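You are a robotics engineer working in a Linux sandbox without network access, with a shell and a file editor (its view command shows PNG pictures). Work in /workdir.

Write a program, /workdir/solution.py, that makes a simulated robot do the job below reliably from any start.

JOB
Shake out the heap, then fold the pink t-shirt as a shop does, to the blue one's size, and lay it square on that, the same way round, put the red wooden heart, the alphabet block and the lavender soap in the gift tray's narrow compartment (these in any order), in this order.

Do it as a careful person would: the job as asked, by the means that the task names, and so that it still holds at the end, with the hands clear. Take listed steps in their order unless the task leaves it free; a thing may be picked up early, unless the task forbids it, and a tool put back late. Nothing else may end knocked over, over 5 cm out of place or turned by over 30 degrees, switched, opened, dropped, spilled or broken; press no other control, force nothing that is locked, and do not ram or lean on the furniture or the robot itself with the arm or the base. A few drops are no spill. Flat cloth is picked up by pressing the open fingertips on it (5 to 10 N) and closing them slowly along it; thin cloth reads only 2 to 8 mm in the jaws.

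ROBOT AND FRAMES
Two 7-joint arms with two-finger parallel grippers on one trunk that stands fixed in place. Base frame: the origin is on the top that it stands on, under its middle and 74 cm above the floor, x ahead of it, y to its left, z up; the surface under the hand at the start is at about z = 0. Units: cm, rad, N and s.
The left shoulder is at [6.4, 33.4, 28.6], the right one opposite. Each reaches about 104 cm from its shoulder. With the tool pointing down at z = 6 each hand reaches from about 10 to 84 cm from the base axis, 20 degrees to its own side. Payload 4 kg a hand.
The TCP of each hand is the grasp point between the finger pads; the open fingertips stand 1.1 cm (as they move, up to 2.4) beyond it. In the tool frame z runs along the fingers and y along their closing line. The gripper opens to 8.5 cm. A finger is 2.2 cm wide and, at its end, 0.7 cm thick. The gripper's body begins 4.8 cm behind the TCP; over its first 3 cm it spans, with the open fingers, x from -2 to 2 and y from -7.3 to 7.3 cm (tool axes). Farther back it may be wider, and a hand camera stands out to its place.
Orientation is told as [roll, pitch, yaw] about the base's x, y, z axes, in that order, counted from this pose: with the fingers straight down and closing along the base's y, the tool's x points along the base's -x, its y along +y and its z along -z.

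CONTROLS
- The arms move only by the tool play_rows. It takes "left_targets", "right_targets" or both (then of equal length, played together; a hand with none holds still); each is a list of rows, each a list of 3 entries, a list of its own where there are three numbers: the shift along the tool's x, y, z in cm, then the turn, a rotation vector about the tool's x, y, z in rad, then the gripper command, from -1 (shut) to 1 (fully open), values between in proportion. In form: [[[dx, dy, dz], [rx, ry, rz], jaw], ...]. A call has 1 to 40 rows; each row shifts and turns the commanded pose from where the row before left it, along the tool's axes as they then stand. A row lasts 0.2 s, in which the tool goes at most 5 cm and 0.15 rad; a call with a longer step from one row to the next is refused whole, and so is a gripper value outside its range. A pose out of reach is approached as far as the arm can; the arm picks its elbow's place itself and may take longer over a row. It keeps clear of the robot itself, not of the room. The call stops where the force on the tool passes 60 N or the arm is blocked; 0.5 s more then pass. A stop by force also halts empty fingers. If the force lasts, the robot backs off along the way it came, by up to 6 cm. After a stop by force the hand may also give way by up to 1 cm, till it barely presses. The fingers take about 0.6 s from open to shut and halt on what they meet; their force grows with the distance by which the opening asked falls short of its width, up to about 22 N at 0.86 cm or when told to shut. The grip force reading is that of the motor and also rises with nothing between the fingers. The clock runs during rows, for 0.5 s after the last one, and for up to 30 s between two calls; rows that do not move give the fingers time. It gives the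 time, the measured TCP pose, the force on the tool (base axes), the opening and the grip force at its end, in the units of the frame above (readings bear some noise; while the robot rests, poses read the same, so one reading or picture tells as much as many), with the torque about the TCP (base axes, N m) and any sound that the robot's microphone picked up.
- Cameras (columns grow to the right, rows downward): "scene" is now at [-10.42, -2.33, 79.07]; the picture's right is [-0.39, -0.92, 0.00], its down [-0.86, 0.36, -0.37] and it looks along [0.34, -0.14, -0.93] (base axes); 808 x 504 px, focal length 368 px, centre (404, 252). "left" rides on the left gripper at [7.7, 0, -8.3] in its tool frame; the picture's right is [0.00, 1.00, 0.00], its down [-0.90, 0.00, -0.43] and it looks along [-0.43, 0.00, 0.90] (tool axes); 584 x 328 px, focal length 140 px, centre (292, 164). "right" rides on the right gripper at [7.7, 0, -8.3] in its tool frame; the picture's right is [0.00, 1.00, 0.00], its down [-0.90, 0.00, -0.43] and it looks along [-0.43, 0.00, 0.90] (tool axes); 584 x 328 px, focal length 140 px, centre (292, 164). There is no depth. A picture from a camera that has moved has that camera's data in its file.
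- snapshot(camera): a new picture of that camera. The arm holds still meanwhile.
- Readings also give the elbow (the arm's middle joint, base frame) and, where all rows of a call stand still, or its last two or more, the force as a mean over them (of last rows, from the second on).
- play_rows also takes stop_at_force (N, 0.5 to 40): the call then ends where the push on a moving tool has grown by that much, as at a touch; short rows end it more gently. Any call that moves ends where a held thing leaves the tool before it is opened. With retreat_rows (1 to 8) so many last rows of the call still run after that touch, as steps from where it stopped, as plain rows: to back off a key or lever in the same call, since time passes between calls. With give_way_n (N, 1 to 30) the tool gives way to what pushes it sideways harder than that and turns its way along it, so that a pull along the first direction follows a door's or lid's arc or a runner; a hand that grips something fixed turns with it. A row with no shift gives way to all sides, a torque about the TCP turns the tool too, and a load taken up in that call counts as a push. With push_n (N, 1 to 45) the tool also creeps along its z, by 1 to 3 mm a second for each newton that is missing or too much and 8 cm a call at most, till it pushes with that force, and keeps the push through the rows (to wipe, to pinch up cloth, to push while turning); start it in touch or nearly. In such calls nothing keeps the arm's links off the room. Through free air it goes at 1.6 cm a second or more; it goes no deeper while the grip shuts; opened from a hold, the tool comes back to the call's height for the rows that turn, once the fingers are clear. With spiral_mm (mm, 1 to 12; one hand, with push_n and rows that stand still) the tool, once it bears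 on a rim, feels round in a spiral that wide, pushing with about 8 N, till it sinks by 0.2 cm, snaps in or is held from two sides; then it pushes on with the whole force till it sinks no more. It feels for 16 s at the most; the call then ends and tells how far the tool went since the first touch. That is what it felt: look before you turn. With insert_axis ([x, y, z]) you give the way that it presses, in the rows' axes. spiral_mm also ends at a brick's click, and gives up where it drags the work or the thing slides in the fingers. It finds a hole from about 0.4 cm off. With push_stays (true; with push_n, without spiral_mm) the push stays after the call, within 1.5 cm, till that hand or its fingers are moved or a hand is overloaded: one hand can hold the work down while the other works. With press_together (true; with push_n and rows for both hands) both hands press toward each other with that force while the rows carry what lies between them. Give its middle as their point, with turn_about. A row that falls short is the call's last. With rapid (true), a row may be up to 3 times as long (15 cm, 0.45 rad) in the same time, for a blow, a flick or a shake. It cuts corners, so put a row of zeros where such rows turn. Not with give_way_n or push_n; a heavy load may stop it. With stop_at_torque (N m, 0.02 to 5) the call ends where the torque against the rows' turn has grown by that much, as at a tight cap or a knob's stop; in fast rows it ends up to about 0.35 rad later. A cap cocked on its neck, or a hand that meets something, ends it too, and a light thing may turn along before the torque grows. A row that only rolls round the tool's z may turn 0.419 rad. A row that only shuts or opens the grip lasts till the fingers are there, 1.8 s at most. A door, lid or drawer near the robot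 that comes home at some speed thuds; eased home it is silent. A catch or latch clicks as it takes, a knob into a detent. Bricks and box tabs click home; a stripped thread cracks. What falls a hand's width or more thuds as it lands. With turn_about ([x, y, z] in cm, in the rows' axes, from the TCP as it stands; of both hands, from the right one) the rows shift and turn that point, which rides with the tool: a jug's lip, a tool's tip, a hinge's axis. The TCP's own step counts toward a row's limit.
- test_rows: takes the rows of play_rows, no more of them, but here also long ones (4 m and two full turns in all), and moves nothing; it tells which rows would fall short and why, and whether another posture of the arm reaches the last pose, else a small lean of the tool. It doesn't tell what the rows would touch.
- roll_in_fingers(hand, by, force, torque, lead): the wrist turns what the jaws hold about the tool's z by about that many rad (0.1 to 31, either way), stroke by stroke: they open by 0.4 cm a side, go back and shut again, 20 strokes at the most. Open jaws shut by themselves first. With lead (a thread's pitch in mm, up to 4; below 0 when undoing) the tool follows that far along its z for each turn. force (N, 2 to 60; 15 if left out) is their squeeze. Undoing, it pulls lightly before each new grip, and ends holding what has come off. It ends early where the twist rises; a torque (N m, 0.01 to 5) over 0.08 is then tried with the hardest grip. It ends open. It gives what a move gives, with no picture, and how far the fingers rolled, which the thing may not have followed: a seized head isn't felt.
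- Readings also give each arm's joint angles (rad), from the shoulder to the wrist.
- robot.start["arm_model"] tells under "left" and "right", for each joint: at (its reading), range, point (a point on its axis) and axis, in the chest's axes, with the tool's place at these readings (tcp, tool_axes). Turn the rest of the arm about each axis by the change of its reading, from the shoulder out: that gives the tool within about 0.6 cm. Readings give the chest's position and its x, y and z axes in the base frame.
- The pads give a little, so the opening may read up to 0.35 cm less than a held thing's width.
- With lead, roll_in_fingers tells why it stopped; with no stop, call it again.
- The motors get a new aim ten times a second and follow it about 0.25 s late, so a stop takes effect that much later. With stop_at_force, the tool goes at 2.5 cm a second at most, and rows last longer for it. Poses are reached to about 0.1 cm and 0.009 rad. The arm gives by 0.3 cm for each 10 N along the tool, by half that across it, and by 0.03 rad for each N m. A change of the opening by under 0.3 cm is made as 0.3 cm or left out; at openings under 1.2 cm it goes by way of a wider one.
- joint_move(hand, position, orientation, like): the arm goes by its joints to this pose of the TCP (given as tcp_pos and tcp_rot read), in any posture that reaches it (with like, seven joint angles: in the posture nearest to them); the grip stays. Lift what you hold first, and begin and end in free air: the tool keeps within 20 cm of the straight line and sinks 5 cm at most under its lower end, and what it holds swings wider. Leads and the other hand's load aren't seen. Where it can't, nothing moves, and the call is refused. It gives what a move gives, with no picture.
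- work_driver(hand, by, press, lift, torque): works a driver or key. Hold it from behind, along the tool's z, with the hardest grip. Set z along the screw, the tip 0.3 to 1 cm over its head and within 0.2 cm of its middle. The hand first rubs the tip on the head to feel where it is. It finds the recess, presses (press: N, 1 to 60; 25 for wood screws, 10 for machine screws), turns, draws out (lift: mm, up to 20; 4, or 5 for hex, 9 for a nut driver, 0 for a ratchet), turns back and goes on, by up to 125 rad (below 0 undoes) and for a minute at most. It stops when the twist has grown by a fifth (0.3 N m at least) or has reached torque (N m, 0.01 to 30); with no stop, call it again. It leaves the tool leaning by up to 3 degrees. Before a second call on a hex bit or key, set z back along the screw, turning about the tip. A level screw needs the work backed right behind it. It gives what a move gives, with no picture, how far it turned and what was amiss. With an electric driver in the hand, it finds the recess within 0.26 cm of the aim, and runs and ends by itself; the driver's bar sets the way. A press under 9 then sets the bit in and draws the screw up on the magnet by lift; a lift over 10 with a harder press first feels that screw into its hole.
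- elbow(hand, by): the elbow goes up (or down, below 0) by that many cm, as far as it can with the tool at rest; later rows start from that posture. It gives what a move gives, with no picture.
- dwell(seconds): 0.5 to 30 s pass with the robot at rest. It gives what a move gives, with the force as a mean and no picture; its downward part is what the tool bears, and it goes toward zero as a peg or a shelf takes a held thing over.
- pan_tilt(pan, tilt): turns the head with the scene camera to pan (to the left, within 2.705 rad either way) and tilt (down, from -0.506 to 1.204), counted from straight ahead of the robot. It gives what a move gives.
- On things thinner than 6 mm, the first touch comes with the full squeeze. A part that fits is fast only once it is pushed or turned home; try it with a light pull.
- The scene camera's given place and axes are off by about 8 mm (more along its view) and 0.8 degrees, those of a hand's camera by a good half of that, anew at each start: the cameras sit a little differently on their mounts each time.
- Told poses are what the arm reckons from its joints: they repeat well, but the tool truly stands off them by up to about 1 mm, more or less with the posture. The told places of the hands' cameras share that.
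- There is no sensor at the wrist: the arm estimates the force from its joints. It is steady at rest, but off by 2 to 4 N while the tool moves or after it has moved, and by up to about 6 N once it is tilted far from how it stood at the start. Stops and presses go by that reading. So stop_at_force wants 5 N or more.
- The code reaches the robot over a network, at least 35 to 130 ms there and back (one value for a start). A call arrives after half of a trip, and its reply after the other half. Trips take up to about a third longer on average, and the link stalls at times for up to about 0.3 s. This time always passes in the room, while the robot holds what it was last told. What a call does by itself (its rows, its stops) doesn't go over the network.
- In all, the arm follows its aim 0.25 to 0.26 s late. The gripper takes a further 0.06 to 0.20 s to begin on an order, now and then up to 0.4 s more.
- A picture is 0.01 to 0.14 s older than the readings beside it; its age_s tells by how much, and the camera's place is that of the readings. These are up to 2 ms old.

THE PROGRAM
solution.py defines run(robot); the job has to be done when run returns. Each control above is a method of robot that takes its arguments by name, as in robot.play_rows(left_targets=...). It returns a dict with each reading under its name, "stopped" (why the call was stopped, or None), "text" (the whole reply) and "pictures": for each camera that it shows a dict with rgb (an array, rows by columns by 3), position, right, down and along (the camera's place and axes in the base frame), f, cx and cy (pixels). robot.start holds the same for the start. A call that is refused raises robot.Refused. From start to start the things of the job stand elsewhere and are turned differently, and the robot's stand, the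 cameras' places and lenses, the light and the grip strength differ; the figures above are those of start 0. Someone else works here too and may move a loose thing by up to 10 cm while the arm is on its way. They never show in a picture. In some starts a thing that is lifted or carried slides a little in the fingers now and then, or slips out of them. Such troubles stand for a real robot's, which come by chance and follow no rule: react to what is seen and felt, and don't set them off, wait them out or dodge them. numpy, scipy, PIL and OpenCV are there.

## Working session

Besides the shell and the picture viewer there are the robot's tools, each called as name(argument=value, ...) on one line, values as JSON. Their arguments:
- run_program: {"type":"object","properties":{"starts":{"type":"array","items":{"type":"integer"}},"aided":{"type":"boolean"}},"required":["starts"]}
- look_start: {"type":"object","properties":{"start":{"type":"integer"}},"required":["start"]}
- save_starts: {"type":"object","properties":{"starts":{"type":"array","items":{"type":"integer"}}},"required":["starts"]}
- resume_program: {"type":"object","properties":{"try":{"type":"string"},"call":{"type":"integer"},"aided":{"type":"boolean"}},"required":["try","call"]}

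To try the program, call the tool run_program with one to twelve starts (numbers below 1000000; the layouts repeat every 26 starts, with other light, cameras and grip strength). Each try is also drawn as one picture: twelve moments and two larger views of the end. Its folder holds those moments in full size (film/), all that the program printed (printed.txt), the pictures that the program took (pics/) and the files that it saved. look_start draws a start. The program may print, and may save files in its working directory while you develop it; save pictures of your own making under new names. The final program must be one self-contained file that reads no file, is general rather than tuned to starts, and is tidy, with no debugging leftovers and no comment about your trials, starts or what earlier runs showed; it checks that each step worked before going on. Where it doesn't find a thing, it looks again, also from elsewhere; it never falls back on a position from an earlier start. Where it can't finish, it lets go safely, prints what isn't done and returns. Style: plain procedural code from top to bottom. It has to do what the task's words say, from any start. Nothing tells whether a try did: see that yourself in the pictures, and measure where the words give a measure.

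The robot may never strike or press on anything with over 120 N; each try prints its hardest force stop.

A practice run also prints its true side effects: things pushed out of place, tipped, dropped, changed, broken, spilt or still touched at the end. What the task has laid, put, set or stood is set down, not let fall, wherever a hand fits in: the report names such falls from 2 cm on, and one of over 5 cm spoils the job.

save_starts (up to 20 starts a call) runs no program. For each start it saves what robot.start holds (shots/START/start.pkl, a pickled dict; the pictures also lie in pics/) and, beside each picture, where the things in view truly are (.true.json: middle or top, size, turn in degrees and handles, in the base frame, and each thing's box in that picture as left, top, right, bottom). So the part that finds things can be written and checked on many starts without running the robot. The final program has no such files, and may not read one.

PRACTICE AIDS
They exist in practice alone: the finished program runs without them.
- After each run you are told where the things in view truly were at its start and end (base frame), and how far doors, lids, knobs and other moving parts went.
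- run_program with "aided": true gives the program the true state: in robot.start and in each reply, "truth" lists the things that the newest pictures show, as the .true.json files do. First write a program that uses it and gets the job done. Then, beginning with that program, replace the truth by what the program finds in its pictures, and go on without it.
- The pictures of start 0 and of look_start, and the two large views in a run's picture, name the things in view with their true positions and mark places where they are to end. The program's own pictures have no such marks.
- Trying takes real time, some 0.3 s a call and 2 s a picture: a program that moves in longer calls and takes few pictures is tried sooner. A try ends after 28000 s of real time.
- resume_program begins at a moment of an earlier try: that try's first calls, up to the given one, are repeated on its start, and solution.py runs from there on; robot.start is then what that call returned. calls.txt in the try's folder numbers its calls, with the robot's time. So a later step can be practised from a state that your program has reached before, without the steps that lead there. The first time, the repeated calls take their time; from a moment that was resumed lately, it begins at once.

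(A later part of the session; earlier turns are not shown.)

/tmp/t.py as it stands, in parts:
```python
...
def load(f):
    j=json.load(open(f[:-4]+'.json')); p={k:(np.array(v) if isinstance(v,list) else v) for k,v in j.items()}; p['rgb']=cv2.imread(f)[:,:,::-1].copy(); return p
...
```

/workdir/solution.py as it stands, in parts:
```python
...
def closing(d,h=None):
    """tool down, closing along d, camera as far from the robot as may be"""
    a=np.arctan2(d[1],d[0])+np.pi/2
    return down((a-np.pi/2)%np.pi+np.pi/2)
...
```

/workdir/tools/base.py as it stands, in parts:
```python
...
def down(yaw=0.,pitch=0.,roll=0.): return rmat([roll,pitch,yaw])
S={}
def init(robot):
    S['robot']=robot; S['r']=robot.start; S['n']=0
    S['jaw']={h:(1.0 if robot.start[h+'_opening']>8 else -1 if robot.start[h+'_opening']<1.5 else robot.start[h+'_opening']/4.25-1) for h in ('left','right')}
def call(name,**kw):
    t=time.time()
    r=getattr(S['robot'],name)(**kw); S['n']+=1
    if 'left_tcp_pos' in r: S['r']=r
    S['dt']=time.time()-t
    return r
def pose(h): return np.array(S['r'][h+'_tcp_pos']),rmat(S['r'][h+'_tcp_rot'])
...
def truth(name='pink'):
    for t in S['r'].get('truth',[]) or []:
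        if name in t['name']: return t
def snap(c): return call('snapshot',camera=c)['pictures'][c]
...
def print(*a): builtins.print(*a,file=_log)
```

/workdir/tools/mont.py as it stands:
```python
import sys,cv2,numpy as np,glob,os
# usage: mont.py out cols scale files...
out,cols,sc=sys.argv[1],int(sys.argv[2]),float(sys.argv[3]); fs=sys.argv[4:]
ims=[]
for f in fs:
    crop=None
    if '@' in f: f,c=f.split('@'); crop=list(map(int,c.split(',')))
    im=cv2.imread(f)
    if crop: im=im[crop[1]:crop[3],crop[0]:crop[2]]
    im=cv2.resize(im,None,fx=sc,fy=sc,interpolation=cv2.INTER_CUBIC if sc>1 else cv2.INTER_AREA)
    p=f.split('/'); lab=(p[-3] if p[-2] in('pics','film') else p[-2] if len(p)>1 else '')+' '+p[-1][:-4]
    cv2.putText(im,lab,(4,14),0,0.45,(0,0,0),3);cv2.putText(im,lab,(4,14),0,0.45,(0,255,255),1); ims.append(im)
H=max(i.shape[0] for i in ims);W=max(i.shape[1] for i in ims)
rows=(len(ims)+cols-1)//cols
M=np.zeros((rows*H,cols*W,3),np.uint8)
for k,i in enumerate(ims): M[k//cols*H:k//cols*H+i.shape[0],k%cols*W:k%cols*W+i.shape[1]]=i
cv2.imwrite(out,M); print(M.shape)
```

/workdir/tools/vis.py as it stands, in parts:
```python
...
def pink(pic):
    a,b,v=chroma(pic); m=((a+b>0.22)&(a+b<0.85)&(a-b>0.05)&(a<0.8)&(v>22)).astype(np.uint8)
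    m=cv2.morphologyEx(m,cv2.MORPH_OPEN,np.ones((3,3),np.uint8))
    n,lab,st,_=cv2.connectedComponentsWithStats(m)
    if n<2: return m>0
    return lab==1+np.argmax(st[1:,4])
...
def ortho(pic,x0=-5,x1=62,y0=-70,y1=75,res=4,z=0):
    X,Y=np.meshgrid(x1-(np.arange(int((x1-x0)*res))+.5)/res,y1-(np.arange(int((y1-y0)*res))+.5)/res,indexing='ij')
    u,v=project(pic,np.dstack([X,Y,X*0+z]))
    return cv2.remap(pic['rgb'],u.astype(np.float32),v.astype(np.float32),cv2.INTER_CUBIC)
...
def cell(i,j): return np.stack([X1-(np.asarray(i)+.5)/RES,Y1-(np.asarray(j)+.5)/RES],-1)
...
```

View /workdir/out/m.png

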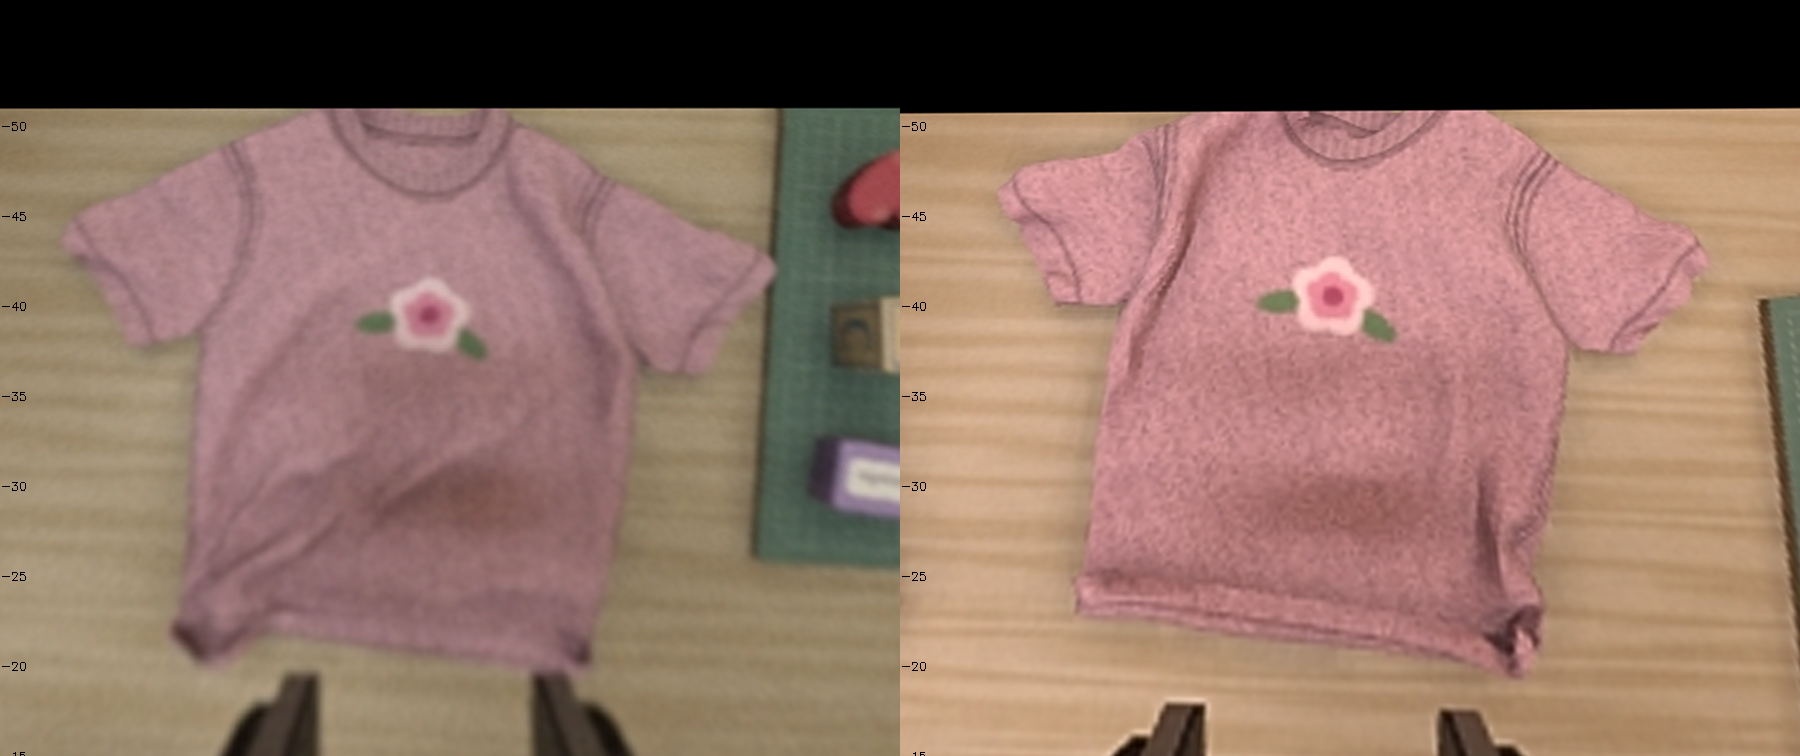

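View /workdir/out/m2.png

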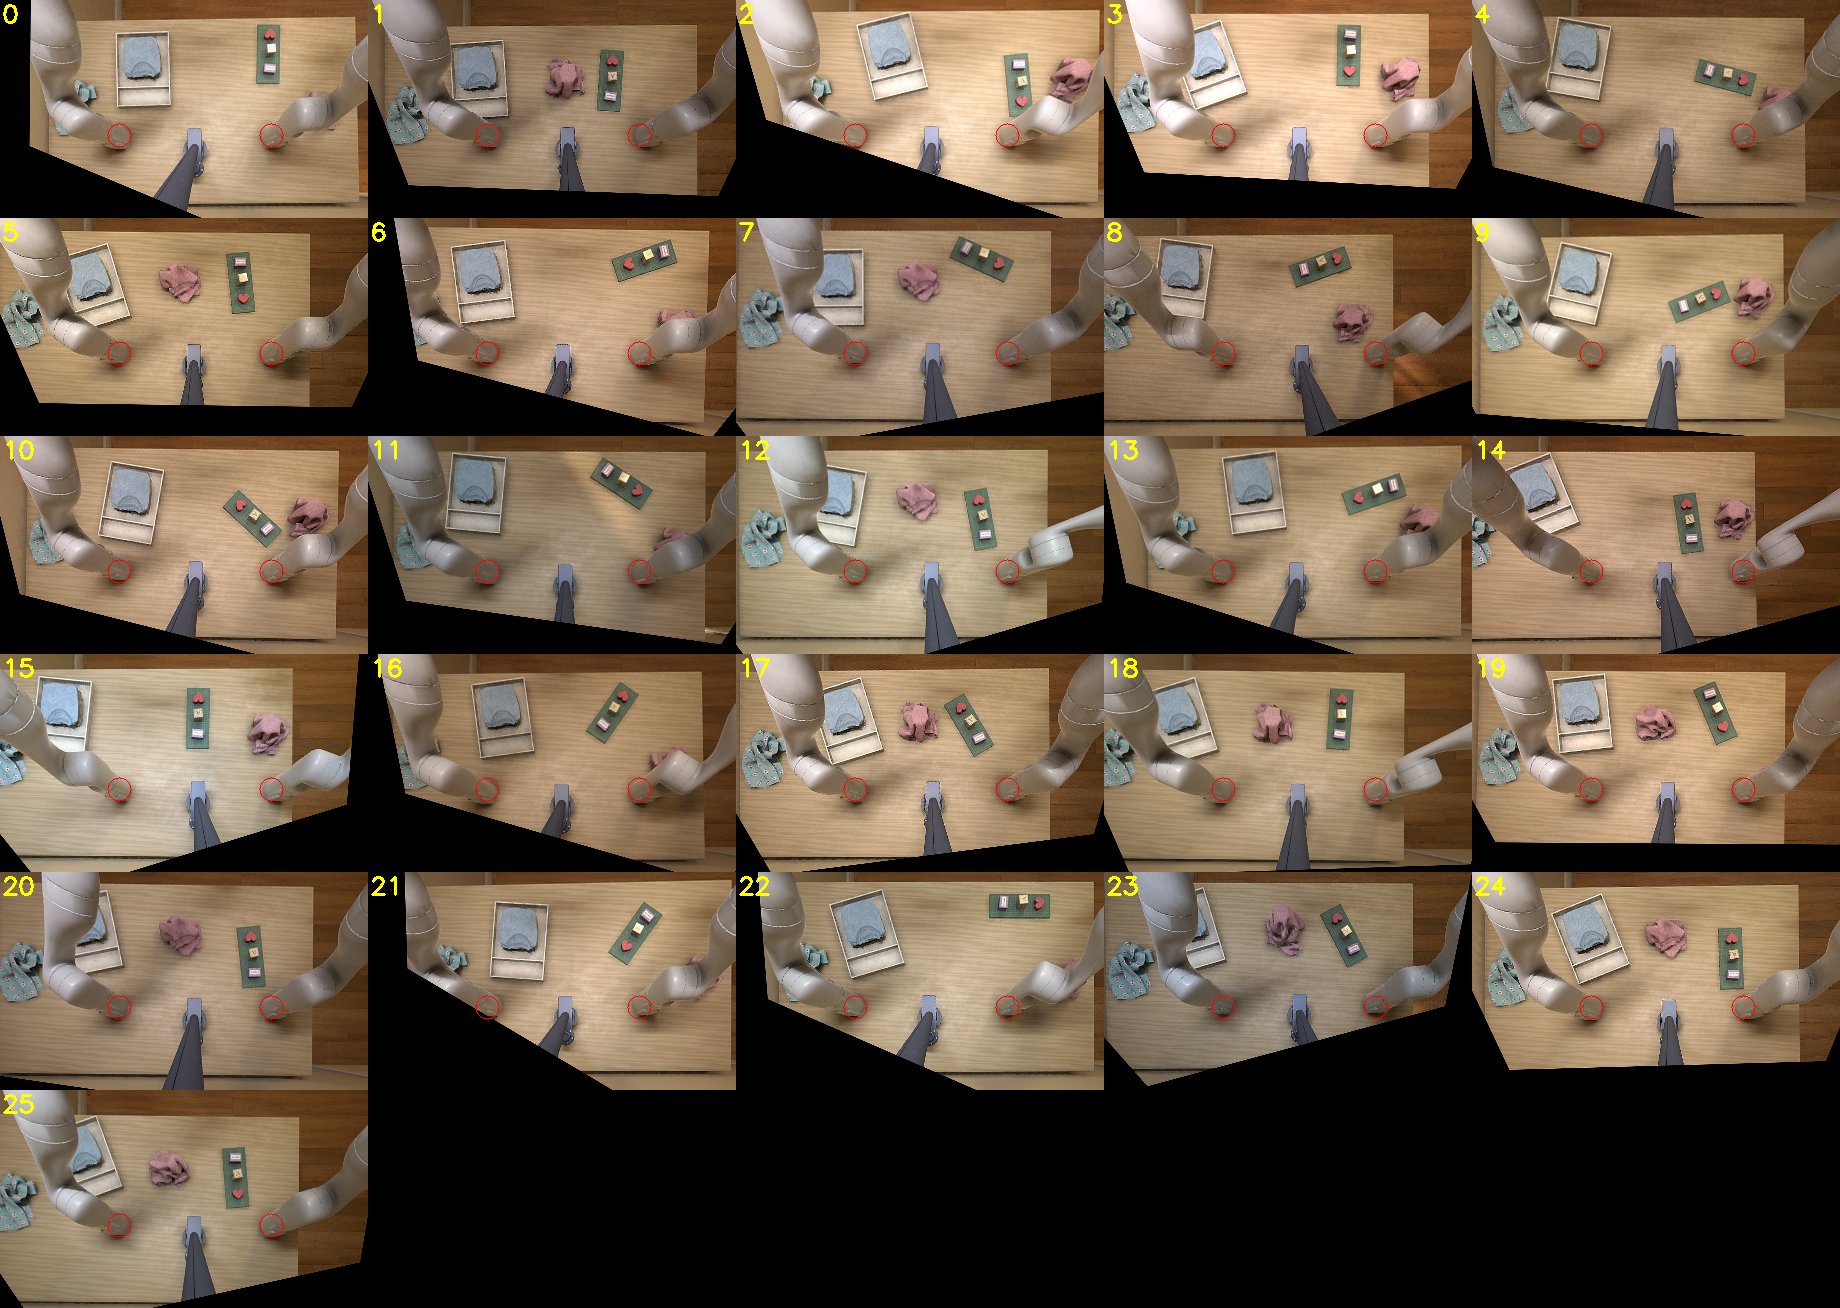

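```bash
cd /workdir
cat > tools/mv2.py <<'E'
np.set_printoptions(precision=1,suppress=True,linewidth=200)
SG={'left':1,'right':-1}; OT={'left':'right','right':'left'}; UP=np.array([0,0,1.])
def jaw_of(w): return w/4.25-1
def ext(w): return 2.4-(5.7-np.sqrt(32.5-(w/2-0.6)**2))
def unit(v): v=np.asarray(v,float); return v/max(np.linalg.norm(v),1e-9)
def orient(yaw,lean):
    """lean: horizontal vector, direction the wrist leans to, length = angle"""
    return Rot.from_rotvec([-lean[1],lean[0],0]).as_matrix()@down(yaw)
def hand(h):
    """tip x,y,z,yaw,leanx,leany,opening asked"""
    p,R=pose(h); z=R[:,2]; a=np.arccos(np.clip(-z[2],-1,1)); lean=-unit(z[:2])*a
    Rd=Rot.from_rotvec([lean[1],-lean[0],0]).as_matrix()@R
    yaw=np.arctan2(Rd[1,0],Rd[0,0])+np.pi
    w=p-29*z; az=np.arctan2(w[1]-33*SG[h],w[0]-6); guess=np.pi+az-SG[h]*S['r'][h+'_joint angles'][6]
    yaw=guess+(yaw-guess+np.pi)%(2*np.pi)-np.pi
    w=(S['jaw'][h]+1)*4.25
    return np.r_[p+2.4*z,yaw,lean,w]
def W(xy=None,z=None,yaw=None,lean=None,w=None,n=1): return dict(xy=xy,z=z,yaw=yaw,lean=lean,w=w,n=n)
def move(paths,step=4.5,turn=0.14,**kw):
    cur={h:hand(h) for h in paths}; seq={h:[cur[h]] for h in paths}
    for i in range(len(next(iter(paths.values())))):
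        k=1; tg={}
        for h in paths:
            g=paths[h][i]; a=seq[h][-1]; b=a.copy()
            for key,sl in (('xy',slice(0,2)),('z',2),('yaw',3),('lean',slice(4,6)),('w',6)):
                if g[key] is not None: b[sl]=g[key]
            ang=np.linalg.norm(b[3:6]-a[3:6])*1.03
            k=max(k,g['n'],int(np.ceil((np.linalg.norm(b[:3]-a[:3])+2.4*np.linalg.norm(b[4:6]-a[4:6]))/step)),int(np.ceil(ang/turn))); tg[h]=(a,b)
        for h,(a,b) in tg.items(): seq[h]+=[a+(b-a)*(j+1)/k for j in range(k)]
    m=len(next(iter(seq.values())))
    for s in range(1,m,40):
        rows={}
        for h in paths:
            rows[h]=[]; p0,Ra=pose(h)
            if s>1 and np.linalg.norm(hand(h)[:3]-seq[h][s-1][:3])>0.4: Ra=orient(seq[h][s-1][3],seq[h][s-1][4:6]); p0=seq[h][s-1][:3]-2.4*Ra[:,2]
            for q in seq[h][s:s+40]:
                R=orient(q[3],q[4:6]); p=q[:3]-2.4*R[:,2]; rv=Rot.from_matrix(Ra.T@R).as_rotvec()
                rows[h].append([(Ra.T@(p-p0)).tolist(),rv.tolist(),float(np.clip(jaw_of(q[6]),-1,1))]); p0,Ra=p,R
            S['jaw'][h]=rows[h][-1][2]
        r=call('play_rows',**{h+'_targets':rows[h] for h in rows},**kw)
        if r['stopped']: print('STOPPED',r['stopped']); break
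    for h in paths:
        e=np.linalg.norm(hand(h)[:3]-seq[h][-1][:3])
        if e>0.8: print('SHORT',h,round(e,1),hand(h),seq[h][-1],S['r'][h+'_joint angles'])
    return r
def tr(tag):
    t=truth()
    if t: print('   T',tag,t['own_corners'],'neck',t['neck'],'open',t['lies_open'],'top',t['top_z'])
    return t
def note(tag):
    r=S['r']; print(f"[{S['n']}] {tag} t={r['clock']}",*[f"{h[0]}:{hand(h)} F{r[h+'_contact_force']} o{r[h+'_opening']} g{r[h+'_gripper_force']}" for h in SG])
PARK={'left':[48,38],'right':[48,-38]}
def park(hs=('left','right')):
    move({h:[W(z=max(12,hand(h)[2])),W(PARK[h],20,np.pi,(0,0))] for h in hs})
def pinch(T,w=3.5,z=0.,force=7):
    """T: hand->(xy,yaw)"""
    move({h:[W(z=max(9,hand(h)[2])),W(p,9,yaw,(0,0),w),W(z=z+2),W(z=z+ext(w)-2.4+0.1,n=2)] for h,(p,yaw) in T.items()}); note('down')
    call('play_rows',push_n=force,**{h+'_targets':[[[0,0,0],[0,0,0],j] for j in [jaw_of(w)]*2+list(np.linspace(jaw_of(w),-1,5))+[-1]] for h in T})
    for h in T: S['jaw'][h]=-1
    note('pinched')
def yaw_for(h,p,closing,camera=None):
    """yaw whose jaws close along closing; the camera toward camera if the wrist allows"""
    az=np.arctan2(p[1]-33*SG[h],p[0]-6); a=np.arctan2(closing[1],closing[0])+np.pi/2
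    best=None
    for k in range(-3,5):
        y=a+k*np.pi; off=abs(y-np.pi-az)
        if off>2.6: continue
        c=off*0.2-(0 if camera is None else -np.array([np.cos(y),np.sin(y)])@unit(camera))
        if best is None or c<best[0]: best=(c,y)
    return best[1]
HALF=np.array([[12.2,0],[12.2,16.8],[15.6,15.8],[19.8,21.7],[10.5,27.2],[5,30]]); SHIRT=np.vstack([HALF,HALF[::-1]*[-1,1]])
def place(P,f):
    v=np.array([np.cos(f[2]),np.sin(f[2])]); u=np.array([v[1],-v[0]]); P=np.asarray(P,float)
    return f[:2]+P[...,:1]*u+P[...,1:]*v
def local(P,f):
    v=np.array([np.cos(f[2]),np.sin(f[2])]); u=np.array([v[1],-v[0]]); d=np.asarray(P,float)-f[:2]
    return np.stack([d@u,d@v],-1)
def dense(poly,ds=0.5):
    return np.vstack([np.linspace(a,b,max(1,int(np.linalg.norm(b-a)/ds)),endpoint=False) for a,b in zip(poly,np.roll(poly,-1,0))])
def outline(m):
    c=max(cv2.findContours(m.astype(np.uint8),cv2.RETR_EXTERNAL,cv2.CHAIN_APPROX_NONE)[0],key=len)[:,0]
    return cell(c[:,1],c[:,0])
def fit(C,poly):
    from scipy.spatial import cKDTree; from scipy.optimize import minimize
    D=dense(poly); tc,td=cKDTree(C),cKDTree(D)
    def cost(f): return np.minimum(tc.query(place(D,f))[0],3).mean()+np.minimum(td.query(local(C,f))[0],3).mean()
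    st=[]
    for a in np.arange(0,2*np.pi,0.2):
        f=np.array([0,0,a]); f[:2]=C.mean(0)-place(D.mean(0),f); st.append((cost(f),tuple(f)))
    r=min((minimize(cost,f,method='Nelder-Mead',options=dict(initial_simplex=np.array(f)+np.vstack([np.zeros(3),np.diag([1,1,.1])]),xatol=.01,fatol=.002)) for _,f in sorted(st)[:3]),key=lambda r:r.fun)
    return r.x,r.fun/2
def overhead(tag,c,h='right',z=26):
    o=OT[h]
    move({h:[W(z=max(10,hand(h)[2])),W(np.array(c)-[3,0],z,np.pi,(0,0),8.5)],o:[W(z=max(10,hand(o)[2])),W(PARK[o],20,np.pi,(0,0))]})
    p=snap(h); t=tr(tag); pickle.dump((p,t),open(f"s{S['n']:03d}_{tag}.pkl",'wb'))
    return outline(pink({'rgb':ortho(p,z=0.5)}))
E
cat > tools/e5.py <<'E'
def side_fold(f,s,C,line=7.5):
    L=local(C,f); v=np.array([np.cos(f[2]),np.sin(f[2])]); u=np.array([v[1],-v[0]])*s
    G=[]
    for y in (2.0,20.3):
        e=(s*L[abs(L[:,1]-y)<0.6,0]).max(); G.append(np.array([s*(e-1.0),y]))
    P=place(np.array(G),f); far=int(np.argmax(P[:,0])); fh='left' if P[:,1].mean()>0 else 'right'
    K={fh:far,OT[fh]:1-far}
    pinch({h:(P[k],yaw_for(h,P[k],u,P[k]-P[1-k])) for h,k in K.items()})
    paths={}
    for h,k in K.items():
        r=s*G[k][0]-line; paths[h]=[]
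        for a in np.linspace(0,np.pi,9)[1:]:
            paths[h].append(W(place([s*(line+r*np.cos(a)),G[k][1]],f),1.2*a/np.pi+0.8*r*np.sin(a),lean=-u*0.7*a/np.pi,n=2))
    move(paths); note('folded'); snap('scene')
    move({h:[W(w=1.8,n=2),W(n=2),W(hand(h)[:2]-u*3,4,n=3)] for h in K})
def run(robot):
    init(robot); t0=time.time()
    C=overhead('flat',[36,5]); f,e=fit(C,SHIRT); print(f,e)
    side_fold(f,1,C); C=overhead('f1',[36,5],z=22)
    side_fold(f,-1,C); C=overhead('f2',[36,5],z=22)
    print('wall',time.time()-t0)
E
cat tools/base.py tools/kin.py tools/vis.py tools/mv2.py tools/e5.py > solution.py; tail -4 runs/007_start20/calls.txt
```

```text
54 141.5 s play_rows
55 141.6 s snapshot
56 145.2 s play_rows
57 145.3 s snapshot
```

resume_program(try="007_start20", call=55, aided=true)

```text
start 20: the program ran to its end; ended at 200 s after 16 calls; force stops 0; side effects: none; picture: runs/008_start20/film.png
truly, at the start (base frame, cm): pink baby t-shirt middle [36.3, 6.5, 3.0], its own corners (two of the hem, then the upper outer ends) [[37.8, 3.7, 0.1], [31.5, 1.2, 0.2], [28.6, 3.1, 0.1], [42.5, 11.8, 0.2]], the middle of its top edge [32.7, 5.3, 3.4], 22% lying open; red wooden heart middle [35.6, -23.2, 1.7], turned 96.0 degrees; gift tray's narrow compartment top [24.4, 42.2, 0.5], turned 102.0 degrees; alphabet block middle [27.9, -24.1, 2.6], turned 102.0 degrees; lavender soap middle [20.3, -24.9, 1.9], turned 91.0 degrees; small green board middle [27.9, -24.1, 0.4], turned 96.0 degrees
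truly, at the end (base frame, cm): pink baby t-shirt middle [36.0, 5.2, 0.9], its own corners (two of the hem, then the upper outer ends) [[23.0, 9.5, 2.1], [21.9, 5.7, 1.2], [44.6, 8.3, 1.7], [42.6, 0.2, 1.4]], the middle of its top edge [50.7, 3.4, 0.2], 48% lying open; red wooden heart middle [35.6, -23.2, 1.7], turned 96.0 degrees; gift tray's narrow compartment top [24.4, 42.2, 0.5], turned 102.0 degrees; alphabet block middle [27.9, -24.1, 2.6], turned 102.0 degrees; lavender soap middle [20.3, -24.9, 1.9], turned 91.0 degrees; folded blue baby t-shirt middle [40.1, 45.8, 3.5], turned 103.0 degrees; folded yellow baby t-shirt middle [39.6, 45.1, 1.5], turned 102.0 degrees; white gift tray middle [35.9, 44.7, 1.3], turned 102.0 degrees; small green board middle [27.9, -24.1, 0.4], turned 96.0 degrees
```

```bash
cd /workdir; cat runs/008_start20/log.txt | cut -c1-250; cat > tools/st.py <<'E'
exec(open('tools/base.py').read()); exec(open('tools/vis.py').read())
import glob
# usage: st.py res x0 x1 y0 y1 files
res=float(sys.argv[1]); x0,x1,y0,y1=map(float,sys.argv[2:6]); ims=[]
for f in sys.argv[6:]:
    p,t=pickle.load(open(f,'rb'))[:2]
    o=ortho(p,x0,x1,y0,y1,res,0.7)[:,:,::-1].copy()
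    for x in range(int(x0//5+1)*5,int(x1),5):
        for y in range(int(y0//5+1)*5,int(y1),5): cv2.circle(o,(int((y1-y)*res),int((x1-x)*res)),1,(0,0,0),-1)
    cv2.putText(o,f.split('/')[-2]+' '+f.split('/')[-1][:-4],(2,12),0,0.4,(255,255,255),1); ims.append(o)
n=min(len(ims),int(1900//ims[0].shape[1])); rows=[ims[i:i+n] for i in range(0,len(ims),n)]
M=np.vstack([np.hstack(r+[r[0]*0]*(n-len(r))) for r in rows]); cv2.imwrite('out/m.png',M); print(M.shape)
E
python3 tools/st.py 12 16 54 -16 26 runs/008_start20/s*.pkl
```

```text
   T flat [[25.7, 19.5, 2.0], [23.5, -3.3, 2.2], [43.2, -14.1, 0.5], [46.8, 23.1, 1.0]] neck [50.8, 3.5, 0.2] open 0.83 top 3.2
[21.8  7.6 -0.1] 0.40840469802370816
[3] down t=152.9 l:[22.4 -4.4  0.2 -0.1 -0.  -0.   3.5] F[-0.6, 0.9, 5.5] o3.48 g1.0 r:[ 39.6 -11.8   0.1   3.    0.    0.    3.5] F[0.3, -1.3, 4.2] o3.52 g0.3
[4] pinched t=155.8 l:[22.4 -4.4  0.3 -0.1 -0.   0.   0. ] F[-1.1, 1.0, 5.1] o0.4 g21.3 r:[ 39.7 -11.7   0.2   3.   -0.   -0.    0. ] F[-0.1, 0.4, 7.0] o0.32 g15.3
SHORT right 4.1 [41.8  5.2  4.8  3.   0.1  0.6  0. ] [42.1  6.9  1.2  3.   0.1  0.7  0. ] [1.03, 1.169, 0.182, 0.799, 0.105, 1.681, -1.059]
SHORT left 1.9 [23.2  3.   2.8 -0.1  0.1  0.5  0. ] [23.3  4.   1.2 -0.1  0.1  0.7  0. ] [-0.22, 1.395, -1.496, 2.532, 1.897, 0.956, 0.819]
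[5] folded t=160.8 l:[23.2  3.   2.8 -0.1  0.1  0.5  0. ] F[-0.9, 0.7, -0.4] o0.36 g21.6 r:[41.8  5.2  4.8  3.   0.1  0.6  0. ] F[0.0, -3.8, 1.1] o0.28 g14.8
SHORT right 1.0 [42.   7.1  4.2  3.   0.1  0.6  1.8] [42.1  8.1  4.   3.   0.1  0.6  1.8] [1.033, 1.237, 0.18, 0.663, 0.096, 1.754, -1.065]
SHORT left 2.3 [23.4  3.9  3.2 -0.1  0.1  0.5  1.8] [23.6  6.   4.  -0.1  0.1  0.5  1.8] [-0.265, 1.377, -1.504, 2.531, 1.852, 0.927, 0.871]
   T f1 [[24.5, 18.2, 1.8], [22.5, 5.2, 1.5], [44.9, 8.4, 1.8], [45.6, 23.4, 0.9]] neck [50.8, 3.2, 0.2] open 0.66 top 3.1
[10] down t=175.7 l:[44.4 23.4  0.1  3.  -0.  -0.   3.5] F[-1.6, 0.7, 4.4] o3.6 g0.2 r:[25.1 17.5  0.3  6.2 -0.  -0.   3.5] F[-1.9, -1.9, 8.0] o3.56 g1.5
[11] pinched t=183.3 l:[44.5 23.3  0.2  3.  -0.   0.   0. ] F[0.3, -2.7, 7.1] o0.28 g9.0 r:[25.2 17.5  0.4  6.2 -0.  -0.   0. ] F[-0.4, -3.3, 6.8] o0.32 g22.0
[12] folded t=187.1 l:[41.3  1.6  0.9  3.  -0.1 -0.7  0. ] F[0.2, 2.1, 0.4] o0.28 g8.6 r:[24.4 12.2  0.9  6.2 -0.1 -0.7  0. ] F[1.0, 1.9, 2.1] o0.32 g21.8
   T f2 [[23.0, 9.5, 2.1], [21.9, 5.7, 1.2], [44.6, 8.3, 1.7], [42.6, 0.2, 1.4]] neck [50.7, 3.4, 0.2] open 0.48 top 3.5
wall 175.8597071170807
(456, 1512, 3)
```

View /workdir/out/m.png

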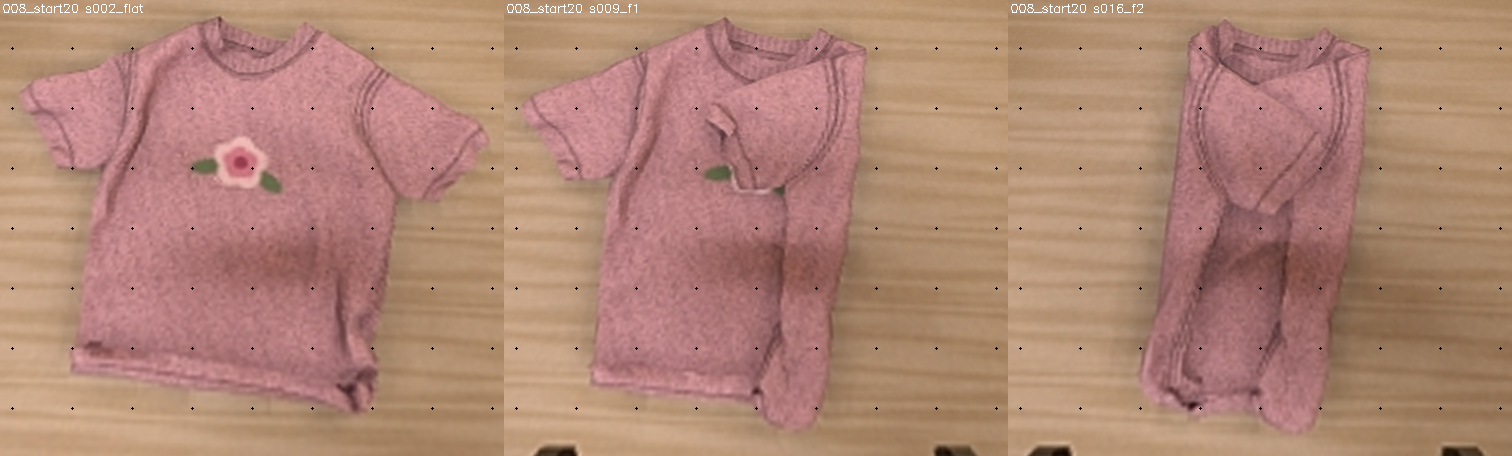

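```bash
cd /workdir; tail -2 runs/008_start20/calls.txt; cat > tools/e6.py <<'E'
def strip_frame(C,a0):
    (cx,cy),(w,h),a=cv2.minAreaRect(C.astype(np.float32)); a=np.radians(a)
    a=a0+(a-a0+np.pi/4)%(np.pi/2)-np.pi/4; f=np.array([cx,cy,a]); L=local(C,f)
    return f,L
def half_fold(C,a0):
    f,L=strip_frame(C,a0); v=np.array([np.cos(f[2]),np.sin(f[2])]); u=np.array([v[1],-v[0]])
    top=L[:,1].max(); print('strip',f,L.min(0),L.max(0))
    G={}
    for h,s in (('left',-1),('right',1)):
        x=s*6.2; G[h]=np.array([x,L[abs(L[:,0]-x)<0.5,1].max()-1.2])
    pinch({h:(place(g,f),yaw_for(h,place(g,f),v,u*np.sign(g[0]))) for h,g in G.items()},w=4)
    line=top-17.6; paths={}
    for h,g in G.items():
        r=g[1]-line
        paths[h]=[W(place([g[0],line+r*np.cos(a)],f),1.0*a/np.pi+0.7*r*np.sin(a),lean=-v*0.5*a/np.pi,n=2) for a in np.linspace(0,np.pi,9)[1:]]
    move(paths); note('folded'); snap('scene')
    move({h:[W(w=1.8,n=2),W(n=2),W(hand(h)[:2]-v*3,4,n=3)] for h in G})
def carry(C,a0,blue,ab):
    f,L=strip_frame(C,a0); v=np.array([np.cos(f[2]),np.sin(f[2])]); print('packet',f,L.min(0),L.max(0))
    top=L[abs(L[:,0])<2,1].max(); g=place([0,top-1.4],f); ln=top-1.4-L[:,1].min(); h='left'
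    move({'right':[W(PARK['right'],20)]})
    y0=yaw_for(h,g,v,[0,1]); pinch({h:(g,y0)},w=5,z=0.3)
    vb=np.array([np.cos(ab),np.sin(ab)]); end=blue+vb*(ln+1.4)/2-vb*1.4
    move({h:[W(g-v*4,9,n=3),W(g-v*11,16,n=3),W(g-v*14,26,n=3)]}); note('up'); snap('scene'); snap('left')
    move({h:[W(end-vb*(ln+2),27,y0+ab-f[2])]},step=3); snap('scene')
    move({h:[W(end-vb*a,4.5+z,lean=vb*l,n=3) for a,z,l in [(ln+1,ln-1,0),(ln*.75,ln*.72,.1),(ln*.45,ln*.45,.2),(ln*.2,ln*.2,.3),(0,0.6,.3)]]}); note('laid'); snap('scene')
    move({h:[W(w=2.5,n=2),W(n=2),W(hand(h)[:2]+vb*1.5,9,n=3)]})
def run(robot):
    init(robot); t0=time.time()
    C=overhead('f2',[36,5],z=22); half_fold(C,-0.1)
    C=overhead('f3',[26,5],z=18)
    carry(C,-0.1,np.array([40.1,45.8]),np.radians(13))
    move({'left':[W([36,45],24,np.pi,(0,0),8.5)]}); p=snap('left'); t=tr('end'); pickle.dump((p,t),open('end.pkl','wb'))
    move({'left':[W([36,20],8,np.pi*1.5,(0,-0.8),8.5)]}); snap('left')
    print('wall',time.time()-t0)
E
cat tools/base.py tools/kin.py tools/vis.py tools/mv2.py tools/e6.py > solution.py
```

```text
70 200.0 s play_rows
71 200.1 s snapshot
```

resume_program(try="008_start20", call=71, aided=true)

```text
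start 20: the program ran to its end; ended at 253 s after 24 calls; force stops 0; side effects: none; picture: runs/009_start20/film.png
truly, at the start (base frame, cm): pink baby t-shirt middle [36.3, 6.5, 3.0], its own corners (two of the hem, then the upper outer ends) [[37.8, 3.7, 0.1], [31.5, 1.2, 0.2], [28.6, 3.1, 0.1], [42.5, 11.8, 0.2]], the middle of its top edge [32.7, 5.3, 3.4], 22% lying open; red wooden heart middle [35.6, -23.2, 1.7], turned 96.0 degrees; gift tray's narrow compartment top [24.4, 42.2, 0.5], turned 102.0 degrees; alphabet block middle [27.9, -24.1, 2.6], turned 102.0 degrees; lavender soap middle [20.3, -24.9, 1.9], turned 91.0 degrees; small green board middle [27.9, -24.1, 0.4], turned 96.0 degrees
truly, at the end (base frame, cm): pink baby t-shirt middle [41.2, 45.9, 6.5], its own corners (two of the hem, then the upper outer ends) [[31.9, 48.8, 5.4], [35.3, 39.4, 6.7], [35.9, 47.1, 7.8], [43.2, 45.4, 5.5]], the middle of its top edge [36.4, 44.1, 8.0], 24% lying open; red wooden heart middle [35.6, -23.2, 1.7], turned 96.0 degrees; gift tray's narrow compartment top [24.4, 42.2, 0.5], turned 102.0 degrees; alphabet block middle [27.9, -24.1, 2.6], turned 102.0 degrees; lavender soap middle [20.3, -24.9, 1.9], turned 91.0 degrees; folded blue baby t-shirt middle [40.1, 45.8, 3.5], turned 103.0 degrees; white gift tray middle [35.9, 44.7, 1.3], turned 102.0 degrees; folded yellow baby t-shirt middle [39.6, 45.1, 1.5], turned 102.0 degrees; small green board middle [27.9, -24.1, 0.4], turned 96.0 degrees
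```

```bash
cd /workdir; cat runs/009_start20/log.txt | cut -c1-250; python3 tools/st.py 12 16 54 -16 26 runs/009_start20/s*.pkl; cp out/m.png out/a.png; python3 tools/st.py 12 16 54 25 65 runs/009_start20/end.pkl; cp out/m.png out/b.png;  ls runs/009_start20/pics/*.png | tail -9; python3 tools/mont.py out/c.png 3 0.75 $(ls runs/009_start20/pics/*.png | tail -8); python3 - <<'E'
import cv2,numpy as np
a=np.hstack([cv2.imread('out/a.png'),cv2.imread('out/b.png')]); c=cv2.imread('out/c.png')
cv2.imwrite('out/m.png',np.vstack([np.pad(a,((0,0),(0,c.shape[1]-a.shape[1]),(0,0))),c]))
E
```

```text
   T f2 [[23.0, 9.5, 2.1], [21.9, 5.7, 1.2], [44.6, 8.3, 1.7], [42.6, 0.2, 1.4]] neck [50.7, 3.4, 0.2] open 0.48 top 3.5
strip [35.2  5.3 -0.1] [ -7.8 -16.7] [ 7.8 16.7]
[3] down t=205.5 l:[50.6  9.1  0.3  4.6 -0.   0.   4. ] F[-2.0, -0.1, 5.1] o4.12 g1.6 r:[49.  -3.   0.2  1.4  0.  -0.   4. ] F[-0.5, -1.7, 7.5] o4.08 g0.8
[4] pinched t=209.1 l:[50.6  9.   0.5  4.6 -0.   0.   0. ] F[0.6, 0.2, 6.0] o0.32 g21.5 r:[49.  -2.9  0.4  1.4 -0.  -0.   0. ] F[-0.6, 0.5, 6.8] o0.4 g21.9
SHORT left 10.9 [26.8 12.6  9.3  4.6 -0.3  0.   0. ] [19.9 13.8  1.   4.6 -0.5  0.1  0. ] [1.524, 0.225, 0.527, 2.531, 0.618, 0.25, -3.032]
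SHORT right 8.7 [22.4  0.6  8.3  1.4 -0.4  0.1  0. ] [17.8  1.6  1.   1.4 -0.5  0.1  0. ] [1.976, 0.548, 0.737, 2.135, 0.014, 0.543, -3.058]
[5] folded t=212.7 l:[26.8 12.6  9.3  4.6 -0.3  0.   0. ] F[-0.6, -1.9, -0.4] o0.28 g22.1 r:[22.4  0.6  8.3  1.4 -0.4  0.1  0. ] F[0.2, 0.7, 0.7] o0.36 g21.5
SHORT left 5.9 [26.7 12.6  9.1  4.6 -0.3  0.   1.8] [23.8 13.   4.   4.6 -0.3  0.   1.8] [1.532, 0.237, 0.525, 2.529, 0.618, 0.251, -3.042]
SHORT right 3.5 [21.3  0.8  6.9  1.4 -0.4  0.1  1.8] [19.4  1.1  4.   1.4 -0.4  0.1  1.8] [2.014, 0.597, 0.757, 2.147, -0.061, 0.511, -3.023]
   T f3 [[23.7, 9.8, 1.0], [23.1, 5.5, 1.0], [23.8, 10.0, 1.6], [29.7, 5.3, 0.5]] neck [21.1, 7.6, 3.0] open 0.24 top 5.8
packet [27.   6.4 -0.2] [-8.8 -8.6] [8.8 8.6]
[11] down t=226.3 l:[33.9  5.2  0.5  4.5  0.   0.   5. ] F[-0.8, -1.0, 5.9] o5.04 g0.9 r:[ 48.2 -38.   20.    3.1  -0.    0.    8.5] F[-0.2, 0.2, 0.7] o8.53 g0.0
[12] pinched t=234.5 l:[33.8  5.2  0.8  4.5  0.   0.   0. ] F[-2.0, 1.1, 6.5] o0.72 g9.3 r:[ 48.2 -38.   20.    3.1  -0.    0.    8.5] F[-0.2, 0.3, 0.7] o8.53 g0.1
[13] up t=237.0 l:[20.1  7.6 25.6  4.5  0.   0.   0. ] F[-0.2, 0.3, -0.9] o0.6 g7.5 r:[ 48.2 -38.   20.    3.1  -0.    0.    8.5] F[-0.1, 0.4, 0.7] o8.53 g0.1
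[18] laid t=244.1 l:[47.2 47.6  5.3  4.9  0.3  0.1  0. ] F[-1.8, 0.5, 2.1] o0.64 g7.5 r:[ 48.2 -38.   20.    3.1  -0.    0.    8.5] F[-0.3, 0.3, 0.6] o8.53 g0.0
   T end [[31.9, 48.8, 5.4], [35.3, 39.4, 6.7], [35.9, 47.1, 7.8], [43.2, 45.4, 5.5]] neck [36.4, 44.1, 8.0] open 0.24 top 10.7
SHORT left 6.2 [36.2 25.2 11.4  4.4  0.  -0.6  8.5] [36.  20.   8.   4.7  0.  -0.8  8.5] [3.06, -1.127, 1.726, 1.981, 1.058, 1.878, -3.06]
wall 140.60632181167603
(456, 1008, 3)
(456, 480, 3)
runs/009_start20/pics/100_right.png
runs/009_start20/pics/105_scene.png
runs/009_start20/pics/108_right.png
runs/009_start20/pics/114_scene.png
runs/009_start20/pics/115_left.png
runs/009_start20/pics/117_scene.png
runs/009_start20/pics/119_scene.png
runs/009_start20/pics/122_left.png
runs/009_start20/pics/124_left.png
(1134, 1818, 3)
```

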